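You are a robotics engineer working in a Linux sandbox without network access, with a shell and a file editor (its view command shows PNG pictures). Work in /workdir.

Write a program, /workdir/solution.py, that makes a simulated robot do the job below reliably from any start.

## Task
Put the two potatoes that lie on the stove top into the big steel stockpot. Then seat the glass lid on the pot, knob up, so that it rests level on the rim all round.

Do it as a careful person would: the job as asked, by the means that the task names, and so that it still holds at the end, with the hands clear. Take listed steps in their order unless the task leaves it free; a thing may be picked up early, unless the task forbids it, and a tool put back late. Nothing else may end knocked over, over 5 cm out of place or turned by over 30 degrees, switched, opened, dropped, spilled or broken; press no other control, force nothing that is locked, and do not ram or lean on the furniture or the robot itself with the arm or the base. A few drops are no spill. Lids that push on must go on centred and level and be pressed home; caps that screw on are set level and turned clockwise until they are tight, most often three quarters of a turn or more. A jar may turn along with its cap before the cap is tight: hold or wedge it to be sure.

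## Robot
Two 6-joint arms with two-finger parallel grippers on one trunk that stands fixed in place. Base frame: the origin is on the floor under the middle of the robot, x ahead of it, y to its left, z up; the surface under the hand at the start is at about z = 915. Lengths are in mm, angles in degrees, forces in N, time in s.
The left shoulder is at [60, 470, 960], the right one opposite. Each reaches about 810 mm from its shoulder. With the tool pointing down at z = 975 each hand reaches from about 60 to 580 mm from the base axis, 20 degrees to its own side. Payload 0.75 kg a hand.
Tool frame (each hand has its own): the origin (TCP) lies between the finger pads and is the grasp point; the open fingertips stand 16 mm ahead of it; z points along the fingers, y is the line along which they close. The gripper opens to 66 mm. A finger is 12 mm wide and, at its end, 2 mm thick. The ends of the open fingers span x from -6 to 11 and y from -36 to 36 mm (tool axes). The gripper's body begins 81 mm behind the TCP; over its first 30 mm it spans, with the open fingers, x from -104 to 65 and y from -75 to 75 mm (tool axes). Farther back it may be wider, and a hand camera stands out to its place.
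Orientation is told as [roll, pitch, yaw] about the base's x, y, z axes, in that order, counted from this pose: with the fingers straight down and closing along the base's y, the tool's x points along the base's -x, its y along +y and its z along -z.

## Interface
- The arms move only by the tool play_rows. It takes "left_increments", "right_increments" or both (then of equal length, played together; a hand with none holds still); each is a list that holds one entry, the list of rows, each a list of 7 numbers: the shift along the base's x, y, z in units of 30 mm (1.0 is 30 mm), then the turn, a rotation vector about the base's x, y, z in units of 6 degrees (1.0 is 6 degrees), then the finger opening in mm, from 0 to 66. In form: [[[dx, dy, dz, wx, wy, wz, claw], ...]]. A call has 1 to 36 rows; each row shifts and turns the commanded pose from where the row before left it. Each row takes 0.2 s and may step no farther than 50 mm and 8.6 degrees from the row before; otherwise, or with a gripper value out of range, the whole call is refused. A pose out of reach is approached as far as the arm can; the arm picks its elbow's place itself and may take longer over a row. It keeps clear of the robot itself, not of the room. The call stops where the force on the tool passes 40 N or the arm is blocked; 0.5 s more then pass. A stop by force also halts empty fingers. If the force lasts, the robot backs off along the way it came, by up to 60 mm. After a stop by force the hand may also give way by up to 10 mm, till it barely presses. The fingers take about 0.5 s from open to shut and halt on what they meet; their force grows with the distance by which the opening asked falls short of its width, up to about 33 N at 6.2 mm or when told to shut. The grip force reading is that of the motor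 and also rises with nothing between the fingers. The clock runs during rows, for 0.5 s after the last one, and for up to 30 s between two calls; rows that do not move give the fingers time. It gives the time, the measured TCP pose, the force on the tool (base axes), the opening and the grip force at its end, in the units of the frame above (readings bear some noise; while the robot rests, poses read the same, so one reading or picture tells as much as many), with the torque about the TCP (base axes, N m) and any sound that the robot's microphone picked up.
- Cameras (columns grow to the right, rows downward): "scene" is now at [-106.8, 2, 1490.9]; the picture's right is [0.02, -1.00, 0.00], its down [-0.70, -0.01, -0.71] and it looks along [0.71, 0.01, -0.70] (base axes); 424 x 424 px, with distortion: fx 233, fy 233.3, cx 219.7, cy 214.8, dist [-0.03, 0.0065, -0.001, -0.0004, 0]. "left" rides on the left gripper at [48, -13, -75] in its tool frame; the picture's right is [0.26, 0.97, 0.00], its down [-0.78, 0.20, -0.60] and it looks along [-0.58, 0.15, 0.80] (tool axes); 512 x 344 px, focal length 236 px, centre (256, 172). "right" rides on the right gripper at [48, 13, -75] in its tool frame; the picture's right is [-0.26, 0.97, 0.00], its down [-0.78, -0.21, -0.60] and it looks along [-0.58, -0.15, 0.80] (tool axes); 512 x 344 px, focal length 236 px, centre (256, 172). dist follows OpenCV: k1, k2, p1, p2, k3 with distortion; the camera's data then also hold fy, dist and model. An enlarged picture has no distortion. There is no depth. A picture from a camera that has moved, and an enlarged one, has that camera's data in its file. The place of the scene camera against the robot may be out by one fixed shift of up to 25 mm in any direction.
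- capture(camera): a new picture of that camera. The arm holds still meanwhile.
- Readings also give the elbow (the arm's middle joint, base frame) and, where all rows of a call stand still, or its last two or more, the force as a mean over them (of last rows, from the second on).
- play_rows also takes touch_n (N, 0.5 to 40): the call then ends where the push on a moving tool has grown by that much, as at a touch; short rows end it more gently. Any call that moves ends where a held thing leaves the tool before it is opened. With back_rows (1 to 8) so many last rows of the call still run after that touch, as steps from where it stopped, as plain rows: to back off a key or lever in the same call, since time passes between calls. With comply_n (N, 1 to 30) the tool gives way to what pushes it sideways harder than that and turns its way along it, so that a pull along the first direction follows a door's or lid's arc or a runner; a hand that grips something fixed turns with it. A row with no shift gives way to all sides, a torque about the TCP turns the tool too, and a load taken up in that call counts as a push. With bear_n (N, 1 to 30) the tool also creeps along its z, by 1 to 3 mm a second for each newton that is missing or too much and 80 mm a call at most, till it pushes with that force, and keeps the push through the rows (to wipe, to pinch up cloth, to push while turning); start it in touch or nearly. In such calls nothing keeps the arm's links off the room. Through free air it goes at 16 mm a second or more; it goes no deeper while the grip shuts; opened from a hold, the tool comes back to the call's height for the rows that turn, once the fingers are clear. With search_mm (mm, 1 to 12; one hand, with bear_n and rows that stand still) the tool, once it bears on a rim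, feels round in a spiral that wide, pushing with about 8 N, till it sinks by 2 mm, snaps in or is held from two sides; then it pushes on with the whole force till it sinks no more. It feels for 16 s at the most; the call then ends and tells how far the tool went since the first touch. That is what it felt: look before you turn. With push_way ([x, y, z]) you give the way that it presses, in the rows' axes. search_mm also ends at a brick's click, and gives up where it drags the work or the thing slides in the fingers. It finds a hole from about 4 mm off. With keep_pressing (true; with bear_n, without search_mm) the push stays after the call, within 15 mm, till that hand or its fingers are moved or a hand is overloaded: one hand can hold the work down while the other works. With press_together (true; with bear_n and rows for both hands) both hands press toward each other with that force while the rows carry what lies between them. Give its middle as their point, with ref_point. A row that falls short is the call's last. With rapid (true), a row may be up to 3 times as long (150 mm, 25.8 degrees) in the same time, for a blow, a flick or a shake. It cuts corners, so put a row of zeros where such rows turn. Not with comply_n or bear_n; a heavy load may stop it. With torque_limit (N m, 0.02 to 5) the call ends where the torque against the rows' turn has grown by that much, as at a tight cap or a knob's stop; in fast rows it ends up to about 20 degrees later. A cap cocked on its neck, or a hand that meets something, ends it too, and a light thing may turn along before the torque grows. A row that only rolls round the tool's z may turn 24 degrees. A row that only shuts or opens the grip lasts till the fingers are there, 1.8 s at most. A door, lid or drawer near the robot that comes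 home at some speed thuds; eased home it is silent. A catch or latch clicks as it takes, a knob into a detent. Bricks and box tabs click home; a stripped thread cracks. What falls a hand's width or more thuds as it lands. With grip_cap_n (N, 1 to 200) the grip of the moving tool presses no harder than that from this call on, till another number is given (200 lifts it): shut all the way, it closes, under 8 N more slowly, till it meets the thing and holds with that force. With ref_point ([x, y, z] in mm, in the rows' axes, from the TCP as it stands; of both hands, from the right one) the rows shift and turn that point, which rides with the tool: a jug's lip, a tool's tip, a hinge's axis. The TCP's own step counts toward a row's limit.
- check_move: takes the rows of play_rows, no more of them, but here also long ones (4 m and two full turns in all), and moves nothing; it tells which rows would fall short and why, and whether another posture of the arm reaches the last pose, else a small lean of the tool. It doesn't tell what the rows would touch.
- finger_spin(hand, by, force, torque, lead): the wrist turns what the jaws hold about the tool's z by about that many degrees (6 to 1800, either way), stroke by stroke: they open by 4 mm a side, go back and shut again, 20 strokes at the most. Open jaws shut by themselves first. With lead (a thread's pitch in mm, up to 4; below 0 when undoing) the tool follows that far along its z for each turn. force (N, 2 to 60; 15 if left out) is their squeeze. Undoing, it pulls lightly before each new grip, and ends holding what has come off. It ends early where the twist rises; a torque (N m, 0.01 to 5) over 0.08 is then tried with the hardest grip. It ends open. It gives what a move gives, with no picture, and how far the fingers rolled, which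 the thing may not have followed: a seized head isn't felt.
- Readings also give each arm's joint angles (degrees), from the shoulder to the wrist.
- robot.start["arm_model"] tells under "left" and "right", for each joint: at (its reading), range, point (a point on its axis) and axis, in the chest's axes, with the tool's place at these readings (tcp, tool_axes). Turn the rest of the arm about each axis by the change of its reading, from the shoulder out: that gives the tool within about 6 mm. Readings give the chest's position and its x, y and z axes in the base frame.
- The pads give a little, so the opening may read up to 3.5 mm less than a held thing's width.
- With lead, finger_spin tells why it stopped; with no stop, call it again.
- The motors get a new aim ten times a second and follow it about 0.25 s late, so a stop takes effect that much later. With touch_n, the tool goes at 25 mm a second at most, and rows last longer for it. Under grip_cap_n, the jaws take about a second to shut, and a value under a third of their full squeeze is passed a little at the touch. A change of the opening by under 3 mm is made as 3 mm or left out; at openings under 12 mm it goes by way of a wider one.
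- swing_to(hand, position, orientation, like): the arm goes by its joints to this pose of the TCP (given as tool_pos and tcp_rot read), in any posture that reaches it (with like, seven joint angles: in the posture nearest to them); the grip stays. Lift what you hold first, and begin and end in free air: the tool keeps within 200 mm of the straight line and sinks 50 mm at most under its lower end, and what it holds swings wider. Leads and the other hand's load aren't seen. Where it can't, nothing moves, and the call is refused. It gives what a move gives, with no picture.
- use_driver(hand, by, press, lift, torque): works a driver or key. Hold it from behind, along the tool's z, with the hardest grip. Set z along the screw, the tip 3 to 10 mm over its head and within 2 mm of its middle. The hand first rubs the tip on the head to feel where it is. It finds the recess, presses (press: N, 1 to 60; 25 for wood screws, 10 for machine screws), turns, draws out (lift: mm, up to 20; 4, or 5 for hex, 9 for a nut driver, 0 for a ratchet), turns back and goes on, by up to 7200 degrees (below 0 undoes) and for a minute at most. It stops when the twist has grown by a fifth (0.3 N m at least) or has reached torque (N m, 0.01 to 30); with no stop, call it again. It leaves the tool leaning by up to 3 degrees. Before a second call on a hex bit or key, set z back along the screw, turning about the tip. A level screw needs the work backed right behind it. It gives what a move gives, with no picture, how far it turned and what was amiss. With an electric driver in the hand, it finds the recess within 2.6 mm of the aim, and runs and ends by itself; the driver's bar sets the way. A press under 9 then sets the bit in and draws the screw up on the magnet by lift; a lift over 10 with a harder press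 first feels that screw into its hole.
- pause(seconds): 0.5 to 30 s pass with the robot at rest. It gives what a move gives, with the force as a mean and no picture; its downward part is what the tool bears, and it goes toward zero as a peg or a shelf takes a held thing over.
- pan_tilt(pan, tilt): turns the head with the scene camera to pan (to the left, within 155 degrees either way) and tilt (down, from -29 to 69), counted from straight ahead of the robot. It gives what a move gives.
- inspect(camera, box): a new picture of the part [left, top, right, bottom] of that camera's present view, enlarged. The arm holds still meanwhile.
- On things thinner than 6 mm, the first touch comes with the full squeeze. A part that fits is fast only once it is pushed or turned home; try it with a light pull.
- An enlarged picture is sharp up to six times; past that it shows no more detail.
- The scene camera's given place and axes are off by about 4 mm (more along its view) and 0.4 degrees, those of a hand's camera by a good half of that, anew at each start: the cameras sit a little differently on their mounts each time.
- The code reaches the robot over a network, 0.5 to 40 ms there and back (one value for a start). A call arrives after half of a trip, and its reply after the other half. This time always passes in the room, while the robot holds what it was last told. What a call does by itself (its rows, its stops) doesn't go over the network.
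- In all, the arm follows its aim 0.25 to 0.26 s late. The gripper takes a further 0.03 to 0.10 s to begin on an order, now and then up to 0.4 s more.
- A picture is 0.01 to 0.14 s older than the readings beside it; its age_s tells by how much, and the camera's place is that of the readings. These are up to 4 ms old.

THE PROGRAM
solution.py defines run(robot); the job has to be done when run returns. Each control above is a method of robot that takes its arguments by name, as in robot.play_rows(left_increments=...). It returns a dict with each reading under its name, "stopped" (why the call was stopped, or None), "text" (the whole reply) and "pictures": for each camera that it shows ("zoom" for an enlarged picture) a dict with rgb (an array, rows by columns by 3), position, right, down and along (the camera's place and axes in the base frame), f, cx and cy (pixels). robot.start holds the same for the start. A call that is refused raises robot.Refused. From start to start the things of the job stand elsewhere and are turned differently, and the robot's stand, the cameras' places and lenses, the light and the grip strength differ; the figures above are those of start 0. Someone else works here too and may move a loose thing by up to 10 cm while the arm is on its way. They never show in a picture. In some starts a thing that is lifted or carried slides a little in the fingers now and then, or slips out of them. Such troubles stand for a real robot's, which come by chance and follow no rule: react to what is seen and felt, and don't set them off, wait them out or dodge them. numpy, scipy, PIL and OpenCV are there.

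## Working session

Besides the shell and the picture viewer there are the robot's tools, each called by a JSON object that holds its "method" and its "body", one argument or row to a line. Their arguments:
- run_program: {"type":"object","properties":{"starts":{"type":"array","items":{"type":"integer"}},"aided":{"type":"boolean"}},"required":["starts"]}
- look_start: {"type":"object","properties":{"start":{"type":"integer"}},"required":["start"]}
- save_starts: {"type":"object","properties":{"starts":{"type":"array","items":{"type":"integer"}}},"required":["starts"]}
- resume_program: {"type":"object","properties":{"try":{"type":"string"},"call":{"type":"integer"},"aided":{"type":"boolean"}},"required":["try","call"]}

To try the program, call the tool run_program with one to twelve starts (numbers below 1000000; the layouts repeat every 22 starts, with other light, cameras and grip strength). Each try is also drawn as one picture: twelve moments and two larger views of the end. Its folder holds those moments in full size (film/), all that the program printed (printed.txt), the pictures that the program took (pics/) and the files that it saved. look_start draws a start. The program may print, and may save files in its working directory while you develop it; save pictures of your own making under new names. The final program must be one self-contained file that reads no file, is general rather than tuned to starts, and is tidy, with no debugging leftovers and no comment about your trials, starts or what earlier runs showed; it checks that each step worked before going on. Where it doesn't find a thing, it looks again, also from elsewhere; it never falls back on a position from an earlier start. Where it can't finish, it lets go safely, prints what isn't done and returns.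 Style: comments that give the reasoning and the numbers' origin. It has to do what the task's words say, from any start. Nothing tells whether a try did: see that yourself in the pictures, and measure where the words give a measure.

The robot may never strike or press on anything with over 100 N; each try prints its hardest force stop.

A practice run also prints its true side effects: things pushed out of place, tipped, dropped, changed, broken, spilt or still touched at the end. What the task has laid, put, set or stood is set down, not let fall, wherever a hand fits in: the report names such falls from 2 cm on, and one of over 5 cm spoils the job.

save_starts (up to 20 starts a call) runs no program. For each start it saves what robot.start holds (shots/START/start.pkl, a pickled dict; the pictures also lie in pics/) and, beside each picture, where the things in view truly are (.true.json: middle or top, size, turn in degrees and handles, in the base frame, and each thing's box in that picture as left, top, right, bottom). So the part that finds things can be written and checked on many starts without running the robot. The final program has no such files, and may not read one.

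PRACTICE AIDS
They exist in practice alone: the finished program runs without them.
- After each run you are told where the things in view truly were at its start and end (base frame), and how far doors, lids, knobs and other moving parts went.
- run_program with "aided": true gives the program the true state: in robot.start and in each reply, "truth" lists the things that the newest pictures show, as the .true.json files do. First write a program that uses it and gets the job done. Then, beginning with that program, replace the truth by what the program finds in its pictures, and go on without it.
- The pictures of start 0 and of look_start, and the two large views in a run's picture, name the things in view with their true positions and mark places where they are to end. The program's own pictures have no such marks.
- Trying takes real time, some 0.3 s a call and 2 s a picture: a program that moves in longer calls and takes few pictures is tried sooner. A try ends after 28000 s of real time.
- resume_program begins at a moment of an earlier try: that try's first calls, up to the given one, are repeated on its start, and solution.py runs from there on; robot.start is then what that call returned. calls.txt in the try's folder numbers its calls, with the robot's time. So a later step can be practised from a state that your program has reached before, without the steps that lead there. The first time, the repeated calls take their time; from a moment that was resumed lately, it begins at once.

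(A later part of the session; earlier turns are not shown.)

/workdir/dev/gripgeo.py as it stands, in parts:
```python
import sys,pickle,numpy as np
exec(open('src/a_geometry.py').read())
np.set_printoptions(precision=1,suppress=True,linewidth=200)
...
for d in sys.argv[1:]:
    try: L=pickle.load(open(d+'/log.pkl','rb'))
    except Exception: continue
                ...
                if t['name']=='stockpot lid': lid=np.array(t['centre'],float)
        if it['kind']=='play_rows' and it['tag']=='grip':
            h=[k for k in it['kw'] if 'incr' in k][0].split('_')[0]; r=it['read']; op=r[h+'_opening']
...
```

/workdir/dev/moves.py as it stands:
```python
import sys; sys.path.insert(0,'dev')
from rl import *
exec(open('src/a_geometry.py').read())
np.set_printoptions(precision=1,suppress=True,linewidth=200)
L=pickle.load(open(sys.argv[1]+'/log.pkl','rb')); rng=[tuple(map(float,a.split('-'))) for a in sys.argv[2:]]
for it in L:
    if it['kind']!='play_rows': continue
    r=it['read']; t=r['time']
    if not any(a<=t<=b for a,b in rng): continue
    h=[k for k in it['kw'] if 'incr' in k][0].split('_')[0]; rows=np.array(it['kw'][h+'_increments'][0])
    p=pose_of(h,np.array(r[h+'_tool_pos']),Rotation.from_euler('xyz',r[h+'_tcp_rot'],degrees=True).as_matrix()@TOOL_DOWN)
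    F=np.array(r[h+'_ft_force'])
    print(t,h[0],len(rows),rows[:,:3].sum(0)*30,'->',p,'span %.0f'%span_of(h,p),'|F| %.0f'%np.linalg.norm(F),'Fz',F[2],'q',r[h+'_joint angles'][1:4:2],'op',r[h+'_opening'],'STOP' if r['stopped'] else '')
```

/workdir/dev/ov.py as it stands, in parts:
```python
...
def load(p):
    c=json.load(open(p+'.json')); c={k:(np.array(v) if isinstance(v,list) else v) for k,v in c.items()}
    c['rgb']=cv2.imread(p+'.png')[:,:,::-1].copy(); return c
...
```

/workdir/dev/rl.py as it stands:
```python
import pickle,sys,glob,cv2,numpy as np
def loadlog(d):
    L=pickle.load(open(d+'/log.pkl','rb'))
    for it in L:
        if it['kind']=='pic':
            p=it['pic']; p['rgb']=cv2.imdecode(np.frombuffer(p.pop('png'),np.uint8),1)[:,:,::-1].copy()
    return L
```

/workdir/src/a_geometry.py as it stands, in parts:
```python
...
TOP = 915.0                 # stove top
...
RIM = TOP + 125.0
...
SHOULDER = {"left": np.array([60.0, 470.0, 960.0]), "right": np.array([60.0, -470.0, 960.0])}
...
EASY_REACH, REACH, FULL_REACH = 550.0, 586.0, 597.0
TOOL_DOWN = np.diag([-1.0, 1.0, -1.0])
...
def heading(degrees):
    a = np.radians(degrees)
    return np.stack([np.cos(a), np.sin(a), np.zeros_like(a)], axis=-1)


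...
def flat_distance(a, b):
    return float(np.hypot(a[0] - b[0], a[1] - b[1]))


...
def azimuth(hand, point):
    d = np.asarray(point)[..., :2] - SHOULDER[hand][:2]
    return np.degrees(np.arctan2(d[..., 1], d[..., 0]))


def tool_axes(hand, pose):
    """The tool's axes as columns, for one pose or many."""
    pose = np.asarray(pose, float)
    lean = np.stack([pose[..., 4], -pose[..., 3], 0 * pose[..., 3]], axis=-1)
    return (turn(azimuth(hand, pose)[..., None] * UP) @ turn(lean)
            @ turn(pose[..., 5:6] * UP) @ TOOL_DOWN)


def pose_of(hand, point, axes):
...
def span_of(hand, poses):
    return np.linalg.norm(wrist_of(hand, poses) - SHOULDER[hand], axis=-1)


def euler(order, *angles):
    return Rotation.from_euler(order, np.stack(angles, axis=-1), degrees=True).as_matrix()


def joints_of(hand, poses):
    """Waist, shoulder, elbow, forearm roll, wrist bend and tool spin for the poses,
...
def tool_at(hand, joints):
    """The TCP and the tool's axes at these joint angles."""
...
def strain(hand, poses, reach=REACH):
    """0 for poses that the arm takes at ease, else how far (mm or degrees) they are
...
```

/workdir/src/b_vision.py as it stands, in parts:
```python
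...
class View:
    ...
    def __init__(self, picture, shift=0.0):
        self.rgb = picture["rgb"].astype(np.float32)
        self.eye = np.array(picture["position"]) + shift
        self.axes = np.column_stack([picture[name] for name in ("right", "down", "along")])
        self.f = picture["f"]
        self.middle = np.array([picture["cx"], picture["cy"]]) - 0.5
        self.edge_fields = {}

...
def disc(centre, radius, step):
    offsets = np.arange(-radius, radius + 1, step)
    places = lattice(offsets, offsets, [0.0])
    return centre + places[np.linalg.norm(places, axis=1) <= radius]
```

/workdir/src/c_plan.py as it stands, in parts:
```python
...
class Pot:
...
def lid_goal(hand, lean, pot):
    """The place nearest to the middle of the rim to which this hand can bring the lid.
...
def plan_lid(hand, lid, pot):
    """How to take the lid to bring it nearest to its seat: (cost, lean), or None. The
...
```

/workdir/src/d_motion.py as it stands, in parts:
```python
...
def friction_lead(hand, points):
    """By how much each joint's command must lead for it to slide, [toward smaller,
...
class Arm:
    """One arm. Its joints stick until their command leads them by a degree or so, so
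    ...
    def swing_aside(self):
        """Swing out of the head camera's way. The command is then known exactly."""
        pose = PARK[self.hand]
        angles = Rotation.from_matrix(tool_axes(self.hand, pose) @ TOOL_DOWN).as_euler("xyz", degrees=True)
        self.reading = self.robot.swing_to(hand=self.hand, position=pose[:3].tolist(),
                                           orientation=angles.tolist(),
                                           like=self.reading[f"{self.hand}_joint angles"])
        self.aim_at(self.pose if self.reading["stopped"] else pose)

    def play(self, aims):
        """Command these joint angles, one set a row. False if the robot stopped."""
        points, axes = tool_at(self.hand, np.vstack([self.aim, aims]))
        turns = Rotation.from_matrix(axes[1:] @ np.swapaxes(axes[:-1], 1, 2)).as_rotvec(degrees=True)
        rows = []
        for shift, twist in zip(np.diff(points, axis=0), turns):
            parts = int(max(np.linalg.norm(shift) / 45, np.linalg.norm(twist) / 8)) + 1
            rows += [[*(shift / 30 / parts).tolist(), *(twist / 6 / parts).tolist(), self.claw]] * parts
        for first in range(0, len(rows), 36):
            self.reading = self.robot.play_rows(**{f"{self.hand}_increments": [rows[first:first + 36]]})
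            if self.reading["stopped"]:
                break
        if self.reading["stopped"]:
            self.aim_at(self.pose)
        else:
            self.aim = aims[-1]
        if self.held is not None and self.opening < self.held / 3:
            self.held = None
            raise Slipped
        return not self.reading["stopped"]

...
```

View /workdir/dev/v.png

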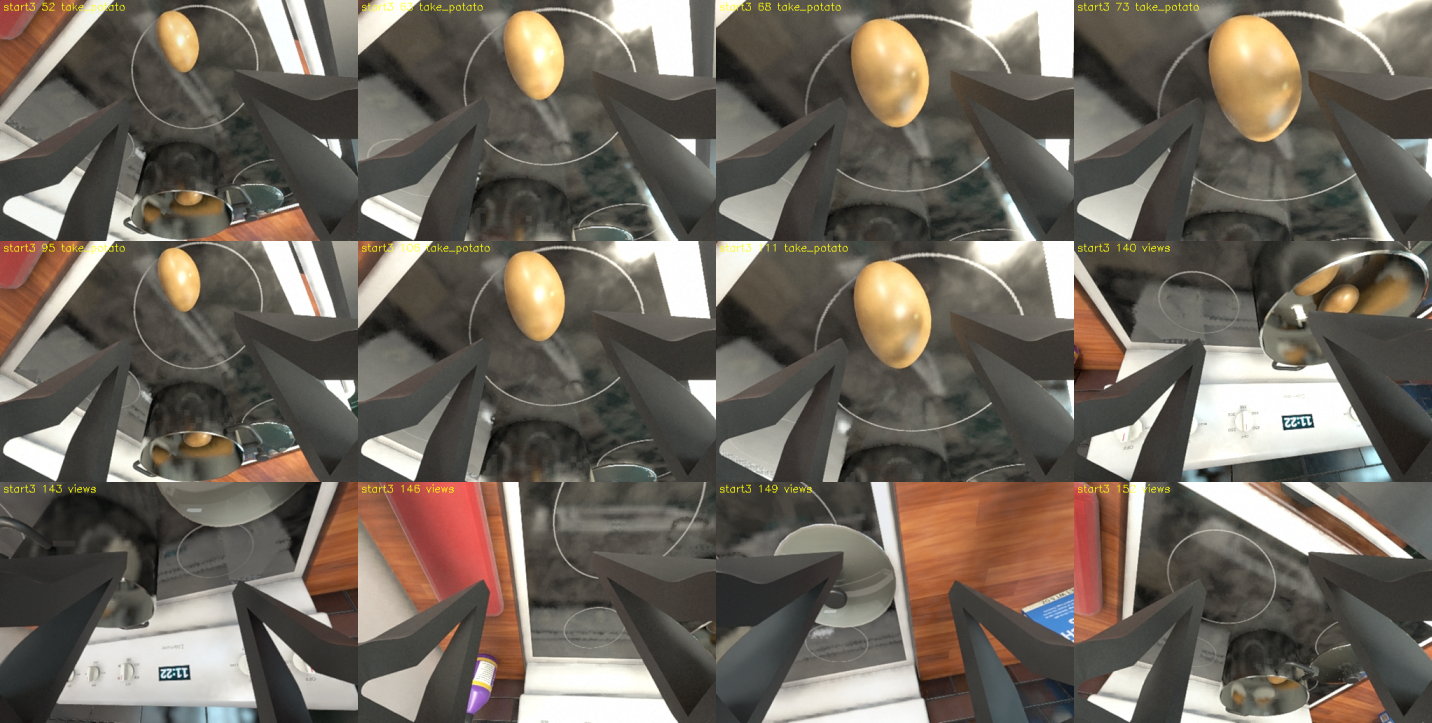

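```bash
cd /workdir; awk '$1>=20 && $1<=44' runs/018_start3/trace.txt | grep -E "reach|lower|stopped|release" | cut -c1-170; python dev/moves.py runs/018_start3 22-78 | cut -c1-200
```

```text
  22   17.9  reach r [ 305.7 -225.8 1110.    -0.     0.    13.7] -> True off [-1.   0.2 -1.8] op 51.3
  23   23.8  reach r [ 618.7  -14.7 1097.1   60.3   11.   -34. ] -> True off [-1.3  0.4 -1.5] op 51.3
  25   25.4  lower r [ 615.3   -9.1 1062.6   56.8   11.   -34. ] -> False off [ 0.2 -0.8 -5.3] op 51.3
  26   26.8  lower r [ 611.9   -3.5 1028.    53.4   11.   -34. ] -> False off [-0.5 -1.9 -1.7] op 51.3
  27   28.1  lower r [608.5   2.2 993.5  50.   11.  -34. ] -> False off [ 1.  -1.   3.7] op 51.3
  28   29.5  lower r [605.2   7.8 958.9  46.5  11.  -34. ] -> False off [ 2.3 -1.8  3.2] op 51.3
  31   32.7  lower r [605.2   7.8 939.1  46.5  11.  -34. ] -> True off [ 2.7  1.  19.5] op 51.3
  32   33.8  release = None
  33   35.0  reach r [608.5   2.2 993.5  50.   11.  -34. ] -> True off [-0.6 -0.2  2.5] op 66.0
  34   36.1  reach r [ 611.9   -3.5 1028.    53.4   11.   -34. ] -> True off [-1.   1.   4.6] op 66.0
  35   36.9  [stopped] stopped in row 2 (right hand):
  36   38.0  reach r [ 615.3   -9.1 1062.6   56.8   11.   -34. ] -> False off [-0.9 -0.  30.6] op 66.0
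  40   43.7  reach r [ 479.  -134.9 1125.    24.     0.     0. ] -> True off [4.  0.6 6.4] op 66.0
  42   47.1 reach r [ 250. -400. 1170.    0.    0.    0.] -> True off [ 2.3 -2.9 11.6] op 66.0
23.8 r 22 [312.7 210.2  -3.8] -> [ 617.4  -14.3 1095.6   60.1   10.9  -33.9] span 596 |F| 29 Fz -7.3 q [45.7, 31.7] op 51.3 
25.4 r 5 [ -4.8   6.1 -43.8] -> [ 615.5   -9.9 1057.3   56.3   10.9  -34.1] span 594 |F| 10 Fz -2.2 q [47.3, 33.9] op 51.3 
26.8 r 4 [ -3.1   5.2 -29.8] -> [ 611.4   -5.4 1026.3   52.9   11.   -34.2] span 593 |F| 12 Fz -1.6 q [49.0, 35.0] op 51.3 
28.1 r 4 [  0.    6.5 -24.5] -> [609.5   1.2 997.2  50.2  11.  -33.7] span 595 |F| 38 Fz -7.8 q [52.2, 33.1] op 51.3 
29.5 r 4 [ -3.1   6.  -37. ] -> [607.5   6.  962.1  47.1  11.1 -34.2] span 596 |F| 19 Fz -1.2 q [55.9, 31.1] op 51.3 
30.8 r 4 [ -2.5   1.8 -22.5] -> [609.    9.  958.5  48.8  11.2 -34.3] span 594 |F| 32 Fz 13.0 q [55.2, 34.0] op 51.3 
31.8 r 2 [ -4.3  -0.3 -17.8] -> [608.4   8.8 958.2  48.8  10.9 -34.5] span 593 |F| 25 Fz 14.9 q [54.8, 34.8] op 51.3 
32.7 r 2 [ 8.3 -0.5 53.6] -> [607.9   8.8 958.6  49.   10.7 -34.6] span 592 |F| 10 Fz 0.4 q [54.4, 35.4] op 51.3 
33.8 r 2 [0. 0. 0.] -> [607.5   9.4 961.   49.2  10.8 -34.6] span 592 |F| 7 Fz -1.0 q [54.3, 35.4] op 66.0 
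35.0 r 3 [ -1.5 -10.3  52.8] -> [607.9   2.  996.   50.2  11.  -34.1] span 594 |F| 9 Fz -8.6 q [51.7, 34.1] op 66.0 
36.1 r 3 [ 1.6 -6.5 29.4] -> [ 610.9   -2.5 1032.6   53.9   11.1  -34.1] span 593 |F| 39 Fz 6.1 q [48.8, 34.6] op 66.0 
36.9 r 3 [ 2.7 -7.4 33.4] -> [ 610.9   -2.5 1030.2   53.9   11.1  -34.2] span 593 |F| 24 Fz 6.6 q [48.8, 35.1] op 66.0 STOP
38.0 r 3 [ -0.1 -11.2  76.4] -> [ 614.4   -9.1 1093.2   59.    11.2  -33.4] span 599 |F| 13 Fz -9.0 q [47.5, 28.2] op 66.0 
41.2 r 13 [-133.8 -119.2   46.5] -> [ 483.6 -128.1 1152.8   28.3    2.     0.5] span 582 |F| 26 Fz 9.8 q [23.3, 43.8] op 66.0 
42.1 r 2 [ -9.9 -10.6 -16. ] -> [ 475.2 -139.8 1137.9   23.7    0.4    2. ] span 577 |F| 30 Fz 12.9 q [22.5, 46.7] op 66.0 
43.0 r 1 [6.1 7.4 4.6] -> [ 478.7 -133.8 1141.6   26.2   -0.2    0.4] span 576 |F| 32 Fz 14.8 q [22.0, 47.5] op 66.0 
43.7 r 1 [ 10.4   3.1 -32.8] -> [ 483.  -134.3 1131.4   25.4    1.    -0.5] span 575 |F| 9 Fz 8.0 q [22.7, 48.1] op 66.0 
47.1 r 14 [-234.2 -271.6   52.1] -> [ 252.3 -402.9 1181.6    2.1   -0.4    0.8] span 465 |F| 14 Fz 9.5 q [-25.7, 91.1] op 66.0 
51.2 r 14 [162.6 108.1 -60.1] -> [ 409.8 -299.6 1119.3    0.4    0.7   45. ] span 529 |F| 20 Fz -10.7 q [7.0, 69.9] op 66.0 
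52.0 r 1 [-8.1 -0.9 10.5] -> [ 408.3 -296.8 1119.4    0.5    0.6   45.7] span 528 |F| 5 Fz -4.7 q [7.0, 69.8] op 66.0 
52.7 r 1 [-0.  -2.7  3.2] -> [ 408.  -297.5 1121.3    0.7    0.4   46.2] span 529 |F| 9 Fz -0.9 q [6.7, 69.8] op 66.0 
53.5 r 1 [ 0.6 -1.2  0.1] -> [ 408.7 -299.2 1122.3    0.9   -0.4   46. ] span 529 |F| 10 Fz 0.7 q [6.6, 69.7] op 66.0 
54.2 r 1 [ 0.1 -0.2 -0.1] -> [ 408.5 -298.8 1122.4    0.9   -0.2   45.7] span 529 |F| 15 Fz 6.3 q [6.6, 69.7] op 66.0 
54.9 r 1 [ 0.5 -1.  -0. ] -> [ 409.1 -300.3 1122.5    0.9    0.1   46.4] span 529 |F| 14 Fz 4.5 q [6.6, 69.8] op 66.0 
56.4 r 2 [ 10.2   8.  -16.7] -> [ 413.3 -296.  1116.4   -0.3   -0.    52.9] span 532 |F| 17 Fz -7.9 q [8.4, 68.5] op 66.0 
57.1 r 1 [-5.  -4.9 17.7] -> [ 414.1 -295.9 1120.1    0.4   -0.    53.7] span 533 |F| 8 Fz -8.2 q [8.2, 68.0] op 66.0 
57.9 r 1 [-0.1 -1.5  1.8] -> [ 414.6 -298.5 1121.8    0.6    0.    53.4] span 533 |F| 10 Fz -9.6 q [8.0, 68.0] op 66.0 
58.6 r 1 [-1.5  3.1 -0. ] -> [ 413.7 -297.8 1123.9    0.9   -0.1   53.2] span 533 |F| 8 Fz -1.9 q [7.8, 67.9] op 66.0 
59.4 r 1 [  5.2   3.5 -16.4] -> [ 413.2 -296.3 1122.5    0.7    0.4   53.2] span 533 |F| 9 Fz -3.2 q [8.0, 67.9] op 66.0 
60.1 r 1 [ 0.9 -1.9  0.1] -> [ 414.1 -296.4 1121.6    0.5    0.2   53.6] span 534 |F| 14 Fz -6.8 q [8.1, 67.9] op 66.0 
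62.0 r 7 [ -2.5  -2.2 -80.5] -> [ 411.8 -299.5 1043.2    1.1   -0.3   53.8] span 480 |F| 7 Fz 6.8 q [5.4, 86.6] op 66.0 
62.8 r 1 [  0.4   2.2 -10. ] -> [ 411.6 -298.5 1032.5   -0.4    0.    53.5] span 478 |F| 3 Fz 2.3 q [6.5, 87.2] op 66.0 
63.5 r 1 [ 0.1  0.4 -2.4] -> [ 411.6 -298.1 1030.2   -0.7    0.    53.3] span 478 |F| 6 Fz 5.9 q [6.8, 87.2] op 66.0 
64.2 r 1 [0. 0. 0.] -> [ 411.7 -298.1 1029.    -0.9    0.    53.3] span 477 |F| 3 Fz 1.9 q [6.9, 87.3] op 66.0 
65.7 r 4 [ -3.8  -5.2 -45.4] -> [ 408.8 -301.4  986.1   -1.1    0.2   54.7] span 452 |F| 8 Fz 7.3 q [7.5, 94.8] op 66.0 
66.4 r 1 [ 0.3 -0.7 -0.7] -> [ 409.4 -301.7  985.    -0.9    0.1   53.9] span 451 |F| 8 Fz 7.2 q [7.5, 95.0] op 66.0 
67.1 r 1 [ 0.   0.  -1.4] -> [ 409.4 -301.7  983.6   -1.1    0.    53.9] span 451 |F| 5 Fz 5.3 q [7.6, 95.1] op 66.0 
67.9 r 1 [0. 0. 0.] -> [ 409.3 -301.8  983.3   -1.1   -0.    53.9] span 451 |F| 4 Fz 4.0 q [7.7, 95.1] op 66.0 
69.7 r 6 [ -3.5  -2.9 -41.4] -> [ 403.7 -304.6  941.7   -1.5    0.1   54.1] span 427 |F| 7 Fz 6.0 q [9.1, 101.5] op 66.0 
70.7 r 2 [6.  1.  2.2] -> [ 405.4 -305.4  939.4   -1.7    0.    54. ] span 428 |F| 14 Fz -1.9 q [9.5, 101.4] op 66.0 
71.6 r 2 [3.7 1.8 3.5] -> [ 409.7 -304.4  941.8   -1.     0.1   54. ] span 431 |F| 13 Fz -1.4 q [9.7, 100.7] op 66.0 
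72.3 r 1 [ 0.5  2.6 34.6] -> [ 412.3 -303.   962.6    2.3    0.1   54.1] span 432 |F| 8 Fz -7.6 q [6.9, 100.3] op 66.0 
74.0 r 3 [0. 0. 0.] -> [ 413.5 -300.6  977.7    4.7    0.2   53.9] span 434 |F| 7 Fz -0.6 q [5.1, 99.8] op 0.0 
75.3 r 2 [0. 0. 0.] -> [ 413.4 -300.7  977.7    4.6    0.1   53.8] span 434 |F| 7 Fz -0.2 q [5.1, 99.7] op 66.0 
77.6 r 9 [  5.3  -2.5 132.5] -> [ 418.9 -302.4 1109.9   -0.9   -0.3   53.2] span 531 |F| 21 Fz -11.9 q [9.0, 68.9] op 66.0 
```

```bash
cd /workdir; cat > dev/stops.py <<'E'
import sys,pickle,re,collections,numpy as np
exec(open('src/a_geometry.py').read())
np.set_printoptions(precision=0,suppress=True,linewidth=200)
kinds=collections.Counter()
for d in sys.argv[1:]:
    try: L=pickle.load(open(d+'/log.pkl','rb'))
    except Exception: continue
    for i,it in enumerate(L):
        if it['kind']=='play_rows' and it['read']['stopped']:
            kinds[re.sub(r'[-\d.]+','#',it['read']['stopped']).replace('left hand','H').replace('right hand','H')]+=1
for k,v in kinds.items(): print(v,k)
E
python dev/stops.py runs/01[2-8]*; python - <<'E'
import pickle
L=pickle.load(open('/workdir/runs/018_start3/log.pkl','rb'))
for it in L:
    if it['kind']=='play_rows' and it['read']['stopped']: print(it['read']['time'],it['read']['stopped'],[ (k,v) for k,v in it['read'].items() if k.startswith('right')])
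E
```

```text
91 stopped in row # (H): the force on the tool passed its limit at # N (the readings are from after the stop); the commanded pose is now the measured one
9 stopped in row # (H): the held thing left the tool; the commanded pose is now the measured one
36.9 stopped in row 2 (right hand): the force on the tool passed its limit at 40 N (the readings are from after the stop); the commanded pose is now the measured one [('right_tool_pos', [610.9, -2.5, 1030.2]), ('right_tcp_rot', [45.7, -34.8, -8.9]), ('right_ft_force', [18.1, 13.5, 6.6]), ('right_ft_torque', [-0.34, 0.25, 0.08]), ('right_opening', 66.0), ('right_grip_force', 0.0), ('right_joint angles', [36.9, 48.8, 0.0, 35.1, 18.1, 43.5, 23.6]), ('right_elbow', [272.1, -311.2, 1113.1]), ("right joints allow a turn about the tool's z of", [150.0, -200.0])]
219.6 stopped in row 1 (right hand): the force on the tool passed its limit at 40 N (the readings are from after the stop); the commanded pose is now the measured one [('right_tool_pos', [540.7, 0.9, 1112.3]), ('right_tcp_rot', [-0.6, -58.0, 44.9]), ('right_ft_force', [-18.0, -18.8, -13.6]), ('right_ft_torque', [0.35, -0.23, 0.0]), ('right_opening', 40.5), ('right_grip_force', 33.1), ('right_joint angles', [44.5, 30.9, 0.0, 53.0, -0.5, 38.1, 0.1]), ('right_elbow', [206.1, -326.0, 1187.2]), ("right joints allow a turn about the tool's z of", [170.0, -170.0])]
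```

```bash
cd /workdir; cat > dev/stops2.py <<'E'
import sys,pickle,re,numpy as np
exec(open('src/a_geometry.py').read())
np.set_printoptions(precision=0,suppress=True,linewidth=200)
clean=[]
for d in sys.argv[1:]:
    try: L=pickle.load(open(d+'/log.pkl','rb'))
    except Exception: continue
    cmd={}; n={'left':0,'right':0}; out=[]; hist={'left':[],'right':[]}
    for i,it in enumerate(L):
        if it['kind']=='swing_to': cmd[it['kw']['hand']]=np.array(it['kw']['position'])
        if it['kind']!='play_rows': continue
        h=[k for k in it['kw'] if 'incr' in k][0].split('_')[0]; r=it['read']; p=np.array(r[h+'_tool_pos'])
        rows=np.array(it['kw'][h+'_increments'][0]); before=cmd[h]
        cmd[h]=cmd[h]+rows[:,:3].sum(0)*30
        if r['stopped']:
            cmd[h]=p.copy(); n[h]+=1; hist[h].append('%s/%d%s'%(re.findall(r'row (\d+)',r['stopped'])[0],len(rows),'s' if 'left the' in r['stopped'] else ''))
        elif it['tag']=='park' and p[0]<270 and len(rows)>5:
            if n[h]: out.append('%s%s%s'%(h[0],hist[h],(cmd[h]-p).round().astype(int))); hist[h]=[]
            else: clean.append(cmd[h]-p)
    if out: print(d[5:],' '.join(out).replace("'",''))
print('no stop before:',np.percentile(clean,[0,5,50,95,100],axis=0))
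E
python dev/stops2.py runs/01[2-7]* runs/018_start3 runs/018_start1 | cut -c1-220
```

```text
012_start1 r[2/5, 3/3, 2/2][-5 -2 -7] r[][-6 -4 -8] l[2/2][ -6   2 -15] r[1/1, 2/2][ -5  -4 -15]
013_start10 l[21/21, 2/3, 1/3, 3/3, 1/1, 1/1][ -4   0 -13]
013_start11 l[2/2, 2/2][ -2   0 -17]
013_start3 r[2/2, 2/2, 3/4, 2/2][-6 -2 -9] r[3/3][ -6  -2 -13] r[][ -6  -2 -12]
013_start5 l[19/19, 1/1, 3/4, 3/4, 2/2, 1/1, 1/1, 3/4, 4/4, 2/2, 3/3, 1/3, 3/4, 3/4, 3/3, 3/3][ -6   1 -12]
013_start6 r[1/1, 2/2, 1/1][ -4  -3 -10] r[4/4, 1/2][ -4  -2 -17] l[1/1][ -3   1 -17] r[][ -6  -3 -15]
013_start7 l[2/3, 3/3, 1/1][ -4   1 -11]
013_start9 l[3/3, 2/4][ -4   1 -18]
015_start1006 r[2/2][ -6  -2 -15] r[][ -6  -1 -16]
016_start2003 r[1/1][ -4  -1 -17] r[1/1][ -4  -4 -14] l[2/2, 1/1][ -5   1 -12] r[][ -6  -5 -12]
016_start2005 r[1/1, 1/1][ -4  -2 -14] l[2/2][ -6   0 -15] r[][ -6   0 -13]
016_start2007 l[19/19, 3/3, 3/4, 2/2, 1/1, 1/1][ -4   0 -14]
016_start2008 r[1/1, 1/1, 1/2][ -1  -3 -16] r[3/3, 1/1, 1/1, 3/7, 3/6, 1/4][ -5  -2 -17] l[6/9s][-4  2 -9] l[][-5  2 -7] r[][ -8  -2 -15]
017_start3008 r[1/1][ -3  -2 -16] r[][ -2  -2 -16] l[1/4s][-7  4 -7] l[][-5  4 -7] r[2/2s][ -4  -1 -14] r[5/5s][ -3  -1 -13] r[][ -2  -1 -14]
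017_start3010 l[6/10s][-6  1 -4] l[][-4  1 -6]
017_start3012 l[6/9s][-5  2  1] l[7/9s][-5  2 -1] l[][-5  3 -4]
no stop before: [[-8. -5.  1.]
 [-7. -4.  2.]
 [-5. -2.  4.]
 [-3.  2.  6.]
 [ 1.  3.  8.]]
```

```bash
cd /workdir; cat > dev/stops3.py <<'E'
import sys,pickle,re,numpy as np
exec(open('src/a_geometry.py').read()); exec(open('src/b_vision.py').read()); exec(open('src/d_motion.py').read())
np.set_printoptions(precision=0,suppress=True,linewidth=200)
for d in sys.argv[1:]:
    try: L=pickle.load(open(d+'/log.pkl','rb'))
    except Exception: continue
    cmd={}; last={}; prev={}
    for i,it in enumerate(L):
        if it['kind']=='swing_to': cmd[it['kw']['hand']]=np.array(it['kw']['position']); prev[it['kw']['hand']]=np.array(it['read'][it['kw']['hand']+'_tool_pos'])
        if it['kind']!='play_rows': continue
        h=[k for k in it['kw'] if 'incr' in k][0].split('_')[0]; r=it['read']; p=np.array(r[h+'_tool_pos'])
        rows=np.array(it['kw'][h+'_increments'][0]); before=cmd[h]
        cmd[h]=cmd[h]+rows[:,:3].sum(0)*30
        if r['stopped']:
            k=int(re.findall(r'row (\d+)',r['stopped'])[0])
            pose=pose_of(h,p,euler('xyz',*r[h+'_tcp_rot'])@TOOL_DOWN); q=joints_of(h,pose)
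            mid=tool_at(h,q+friction_lead(h,p[None])[0].mean(0))[0]-p
            last[h]=(np.linalg.norm((p-SHOULDER[h])[:2]),mid,before+rows[:k,:3].sum(0)*30-p,r[h+'_opening'],'slip' if 'left the' in r['stopped'] else '')
            cmd[h]=p.copy()
        elif p[0]<270 and p[2]>1150 and len(rows)>5 and h in last:
            a=last.pop(h); off=np.array([-5,-2 if h=='right' else 2,4])-(cmd[h]-p)
            print(d[5:],h[0],'r %.0f'%a[0],'offset',off,'midband',a[1],'cmd-meas',a[2],'op',a[3],a[4])
E
python dev/stops3.py runs/01[2-8]*
```

```text
012_start1 r r 727 offset [ 0.  0. 11.] midband [-1. -1. 22.] cmd-meas [-5. -2. 30.] op 66.0 
012_start1 l r 661 offset [ 1.  0. 19.] midband [-2.  2. 18.] cmd-meas [-7.  6. 50.] op 39.6 
012_start1 r r 682 offset [-0.  2. 19.] midband [-2. -2. 19.] cmd-meas [-8. -6. 39.] op 39.9 
013_start10 l r 683 offset [-1.  2. 17.] midband [-2.  2. 19.] cmd-meas [-6.  6. 33.] op 37.8 
013_start11 l r 663 offset [-3.  2. 21.] midband [-2.  2. 18.] cmd-meas [-4.  6. 31.] op 41.2 
013_start3 r r 735 offset [ 1. -0. 13.] midband [-0. -0. 22.] cmd-meas [-4. -3. 42.] op 66.0 
013_start3 r r 725 offset [ 1.  0. 17.] midband [ 0.  0. 22.] cmd-meas [-4.  6. 37.] op 55.1 
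013_start5 l r 650 offset [ 1.  1. 16.] midband [-2.  3. 18.] cmd-meas [-10.   8.  41.] op 40.7 
013_start6 r r 722 offset [-1.  1. 14.] midband [-3. -2. 22.] cmd-meas [-6. -4. 20.] op 65.9 
013_start6 r r 714 offset [-1.  0. 21.] midband [-1. -1. 21.] cmd-meas [-3. -7. 37.] op 65.9 
013_start6 l r 679 offset [-2.  1. 21.] midband [-2.  2. 19.] cmd-meas [-11.   6.  56.] op 39.1 
013_start7 l r 672 offset [-1.  1. 15.] midband [-2.  2. 19.] cmd-meas [-4.  6. 31.] op 38.4 
013_start9 l r 663 offset [-1.  1. 22.] midband [-2.  2. 18.] cmd-meas [-4.  8. 26.] op 41.0 
015_start1006 r r 700 offset [ 1.  0. 19.] midband [ 0.  0. 20.] cmd-meas [ 15. -26. -43.] op 55.0 
016_start2003 r r 711 offset [-1. -1. 21.] midband [-3. -2. 21.] cmd-meas [-12.  -4.  55.] op 52.1 
016_start2003 r r 716 offset [-1.  2. 18.] midband [-3. -3. 21.] cmd-meas [-6. -6. 27.] op 54.9 
016_start2003 l r 663 offset [ 0.  1. 16.] midband [-2.  2. 18.] cmd-meas [-5.  5. 30.] op 40.1 
016_start2005 r r 717 offset [-1. -0. 18.] midband [-3. -2. 21.] cmd-meas [-5. -4. 32.] op 55.2 
016_start2005 l r 672 offset [ 1.  2. 19.] midband [-2.  2. 19.] cmd-meas [-8.  6. 52.] op 37.8 
016_start2007 l r 658 offset [-1.  2. 18.] midband [-2.  2. 18.] cmd-meas [-5.  7. 38.] op 39.6 
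016_start2008 r r 715 offset [-4.  1. 20.] midband [-3. -2. 21.] cmd-meas [-2. -8. 10.] op 65.9 
016_start2008 r r 718 offset [ 0.  0. 21.] midband [-1. -1. 21.] cmd-meas [ 0. -5. 25.] op 65.9 
016_start2008 l r 548 offset [-1. -0. 13.] midband [-1.  0. 13.] cmd-meas [-6. -0. 44.] op 0.0 slip
017_start3008 r r 684 offset [-2. -0. 20.] midband [-2. -2. 19.] cmd-meas [-6. -5. 49.] op 52.0 
017_start3008 l r 524 offset [ 2. -2. 11.] midband [ 1. -0. 12.] cmd-meas [-3.  6. 19.] op 0.0 slip
017_start3008 r r 654 offset [-1. -1. 18.] midband [-2. -3. 18.] cmd-meas [ 2.  0. -7.] op 0.0 slip
017_start3008 r r 655 offset [-2. -1. 17.] midband [-3. -3. 18.] cmd-meas [ 3.  1. -6.] op 0.0 slip
017_start3010 l r 483 offset [1. 1. 8.] midband [-1.  1. 10.] cmd-meas [-1.  1. 25.] op 0.0 slip
017_start3012 l r 417 offset [-0.  0.  3.] midband [-0.  0.  8.] cmd-meas [-1.  1. 34.] op 0.0 slip
017_start3012 l r 420 offset [-0.  0.  5.] midband [-1.  1.  8.] cmd-meas [-4.  2. 29.] op 0.0 slip
018_start1 r r 705 offset [-0.  1. 11.] midband [-1. -1. 21.] cmd-meas [-2. -6. 29.] op 66.0 
018_start1 l r 662 offset [ 0. -0. 20.] midband [-2.  2. 18.] cmd-meas [-6.  6. 50.] op 40.6 
018_start3 r r 723 offset [-2. -0. 25.] midband [-1. -1. 22.] cmd-meas [ -0. -10.  69.] op 66.0 
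018_start3 r r 673 offset [-1.  0. 19.] midband [-3. -3. 19.] cmd-meas [-8. -7. 38.] op 40.5 
018_start5 l r 528 offset [ 2.  0. 11.] midband [ 1. -0. 12.] cmd-meas [ 0. -2. 28.] op 0.0 slip
018_start5 l r 529 offset [-0.  1. 11.] midband [-1.  1. 12.] cmd-meas [-2.  4. 20.] op 0.0 slip
018_start6 r r 712 offset [-2. -1. 20.] midband [-3. -2. 21.] cmd-meas [-8. -4. 52.] op 49.1 
018_start6 r r 696 offset [ 1.  1. 16.] midband [ 0.  0. 20.] cmd-meas [  2.  -2. -20.] op 54.3 
```

```bash
cd /workdir
cat dev/tplan.py | head -20; cat > dev/steep.py <<'E'
for n in('a_geometry','b_vision','c_plan'): exec(open('src/%s.py'%n).read())
mask=np.zeros((344,512),np.uint8)
cv2.fillPoly(mask,[np.array([(0,185),(183,138),(175,200),(115,344),(0,344)]),np.array([(333,98),(512,103),(512,344),(435,344),(345,135)])],1)
cam=np.array([48,13,-75.]); ax=np.array([[-0.26,0.97,0],[-0.78,-0.21,-0.6],[-0.58,-0.15,0.8]]).T
def vis(pose,pot):
    A=tool_axes('right',pose); eye=pose[:3]+A@cam; P=disc(np.r_[pot[:2],944.],72,8.)
    d=(P-eye)@(A@ax); px=(236*d[:,:2]/d[:,2:]+[256,172]).astype(int)
    ok=(px>15).all(1)&(px<[497,329]).all(1); ok[ok]&=mask[px[ok,1],px[ok,0]]==0
    hit=eye+(P-eye)*(RIM-eye[2])/(944-eye[2]); return ok&(np.linalg.norm(hit[:,:2]-pot[:2],axis=1)<97)
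def look(pot,short,roll,z,side=0):
    pose=np.r_[pot-short*heading(azimuth('right',pot)),30,side,roll]; pose[2]=z
    while span_of('right',pose)>REACH-8 and pose[3]<70: pose[3]+=2
    return pose
pots=[np.array([x,y,RIM]) for x,y in((594,-43),(569,-30),(530,-30),(491,-122),(447,-29),(367,-80))]
res=[]
for short in(0,20,40,60,80):
  for roll in(-150,-120,-90,90,120,150):
    for z in(1125,1160):
        ps=[look(p,short,roll,z) for p in pots]
        if max(strain('right',p) for p in ps)>0: continue
        v=[vis(q,p).mean() for q,p in zip(ps,pots)]; res.append((min(v),short,roll,z,np.round(v,2),[int(p[3]) for p in ps]))
for r in sorted(res,key=lambda r:-r[0])[:8]: print(r)
E
python dev/steep.py
```

```text
import json,time,sys
exec(open('src/a_geometry.py').read()); exec(open('src/c_plan.py').read())
np.set_printoptions(precision=0,suppress=True,linewidth=200)
h='right'
def gaps(a,b,pot,hollow):
    P=a+np.linspace(0,1,20)[:,None]*(b-a); return pot_gap(arm_points(h,P),pot,hollow).min(), span_of(h,P).max()
for i in range(22):
    T=json.load(open(f'shots/{i}/pics/000_scene.true.json'))['things']
    p=[t for t in T if t['name']=='stockpot'][0]; pot=Pot(np.array([*p['centre'][:2],RIM]),p['yaw'])
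    ps=[Potato(np.array([*t['centre'][:2],POTATO_Z]),t['yaw']) for t in T if t['name']=='potato']
    ins=[]; t0=time.time()
    for k,q in enumerate(ps):
        pl=plan_pick(h,q,pot,ps[k+1:])
        if pl is None: print(i,'NO PICK'); continue
        o,g=pl; A=tool_axes(h,g); load=(q.centre+q.skin()-g[:3])@A
        d=plan_drop(h,load,pot,ins,k==0)
        if d is None: print(i,'NO DROP'); continue
        hi,lo=d; sk=placed(h,lo,load); c=sk.mean(0); ax=tool_axes(h,lo)@A.T@heading(q.yaw)
        sep=flat_distance(c,ins[0].centre) if ins else 0; pg=potato_gap(sk,ins[0]).min() if ins else 0
        ins.append(Potato(np.array([c[0],c[1],POT_FLOOR+25]),np.degrees(np.arctan2(ax[1],ax[0]))))
(np.float64(0.9960474308300395), 80, -150, 1160, array([1., 1., 1., 1., 1., 1.]), [46, 42, 36, 30, 30, 30])
(np.float64(0.9881422924901185), 60, -150, 1125, array([0.99, 1.  , 1.  , 1.  , 1.  , 1.  ]), [44, 42, 34, 30, 30, 30])
(np.float64(0.9683794466403162), 60, -150, 1160, array([0.97, 0.98, 1.  , 1.  , 1.  , 1.  ]), [50, 48, 40, 30, 30, 30])
(np.float64(0.9604743083003953), 80, -150, 1125, array([1.  , 1.  , 0.96, 0.96, 0.96, 0.96]), [40, 36, 30, 30, 30, 30])
(np.float64(0.9565217391304348), 40, -150, 1160, array([0.96, 0.96, 0.96, 1.  , 1.  , 1.  ]), [54, 52, 46, 30, 32, 30])
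(np.float64(0.9525691699604744), 80, -120, 1160, array([0.95, 0.99, 1.  , 0.96, 0.97, 0.98]), [46, 42, 36, 30, 30, 30])
(np.float64(0.9446640316205533), 0, -150, 1160, array([0.96, 0.96, 0.94, 0.96, 0.95, 0.98]), [66, 62, 54, 34, 42, 30])
(np.float64(0.9446640316205533), 60, -120, 1125, array([0.94, 0.95, 1.  , 0.98, 0.98, 0.98]), [44, 42, 34, 30, 30, 30])
```

```bash
cd /workdir; cat > dev/tlid.py <<'E'
import json,glob,pickle
for n in('a_geometry','b_vision','c_plan'): exec(open('src/%s.py'%n).read())
np.set_printoptions(precision=0,suppress=True)
for s in range(22):
    T={}
    for f in glob.glob('shots/%d/pics/*.true.json'%s):
        j=json.load(open(f)); j=j if isinstance(j,list) else j.get('things',j)
        for t in j: T[t['name']]=t
    g=lambda t:[v for k,v in t.items() if 'turn' in k or 'yaw' in k][0]
    pot=Pot(np.r_[T['stockpot']['centre'][:2],RIM],g(T['stockpot'])); lid0=np.r_[T['stockpot lid']['centre'][:2],TOP]
    out=[]
    for a in [None]+list(range(0,360,45)):
        lid=lid0+(0 if a is None else 100*heading(a))
        if flat_distance(lid,pot.centre)<216: out.append('  x'); continue
        plans={h:plan_lid(h,lid,pot) for h in SHOULDER}; h=min((h for h in plans if plans[h]),key=plans.get,default=None)
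        out.append('  -' if h is None else '%3.0f'%flat_distance(lid_goal(h,plans[h][1],pot),pot.centre))
    print('%2d'%s,pot.centre[:2],lid0[:2],' '.join(out))
E
python dev/tlid.py
```

```text
 0 [441. -47.] [482. 217.]   0   0   0   0   6   6   x   x   0
 1 [593. -43.] [458. 262.]  76  72  76  84  76  84  76  72  72
 2 [461. -81.] [518. 221.]  30  14  22  36  44  36  36   x   8
 3 [594. -50.] [524. 208.]  74  72  72  82  82  82  74   x   x
 4 [ 371. -130.] [422. 167.]  30  16  30  38  38  38  30   x  16
 5 [ 491. -122.] [400. 210.]  76  72  72  76  72  72   0   0  72
 6 [569. -30.] [570. 266.]  54  40  46  62  68  68  62   x  40
 7 [501. -54.] [517. 267.]  40  18  32  40  48  48  40  26  18
 8 [539. -76.] [509. 197.]  72  60  66  72  72  72  72   x   x
 9 [465. -73.] [412. 224.]  40  24  32  40  32  32   0   x  24
10 [536. -45.] [627. 261.]  34  14  20  42  48  48  42  28  14
11 [500. -37.] [480. 203.]  26   4  18  26  34  34   x   x   x
12 [530. -30.] [443. 263.]  42  34  42  50  42  42  50   x  34
13 [543. -80.] [591. 220.]  64  52  58  72  72  72  72   x  52
14 [540. -87.] [595. 202.]  68  48  62  72  72  72  72   x  48
15 [447. -29.] [525. 279.]   0   0   0   0   0   0   0   0   0
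16 [541. -30.] [521. 210.]  42  20  34  48  48  48   x   x   x
17 [391. -10.] [454. 243.]   0   0   0   0   0   0   x   x   0
18 [438. -46.] [479. 223.]   0   0   0   0   2   2   x   x   0
19 [450. -63.] [430. 177.]  16   0  16  24  24   0   x   x   x
20 [367. -80.] [393. 219.]   0   0   0   0   0   0   0   x   0
21 [416. -30.] [397. 242.]   0   0   0   0   0   0   0   x   x
```

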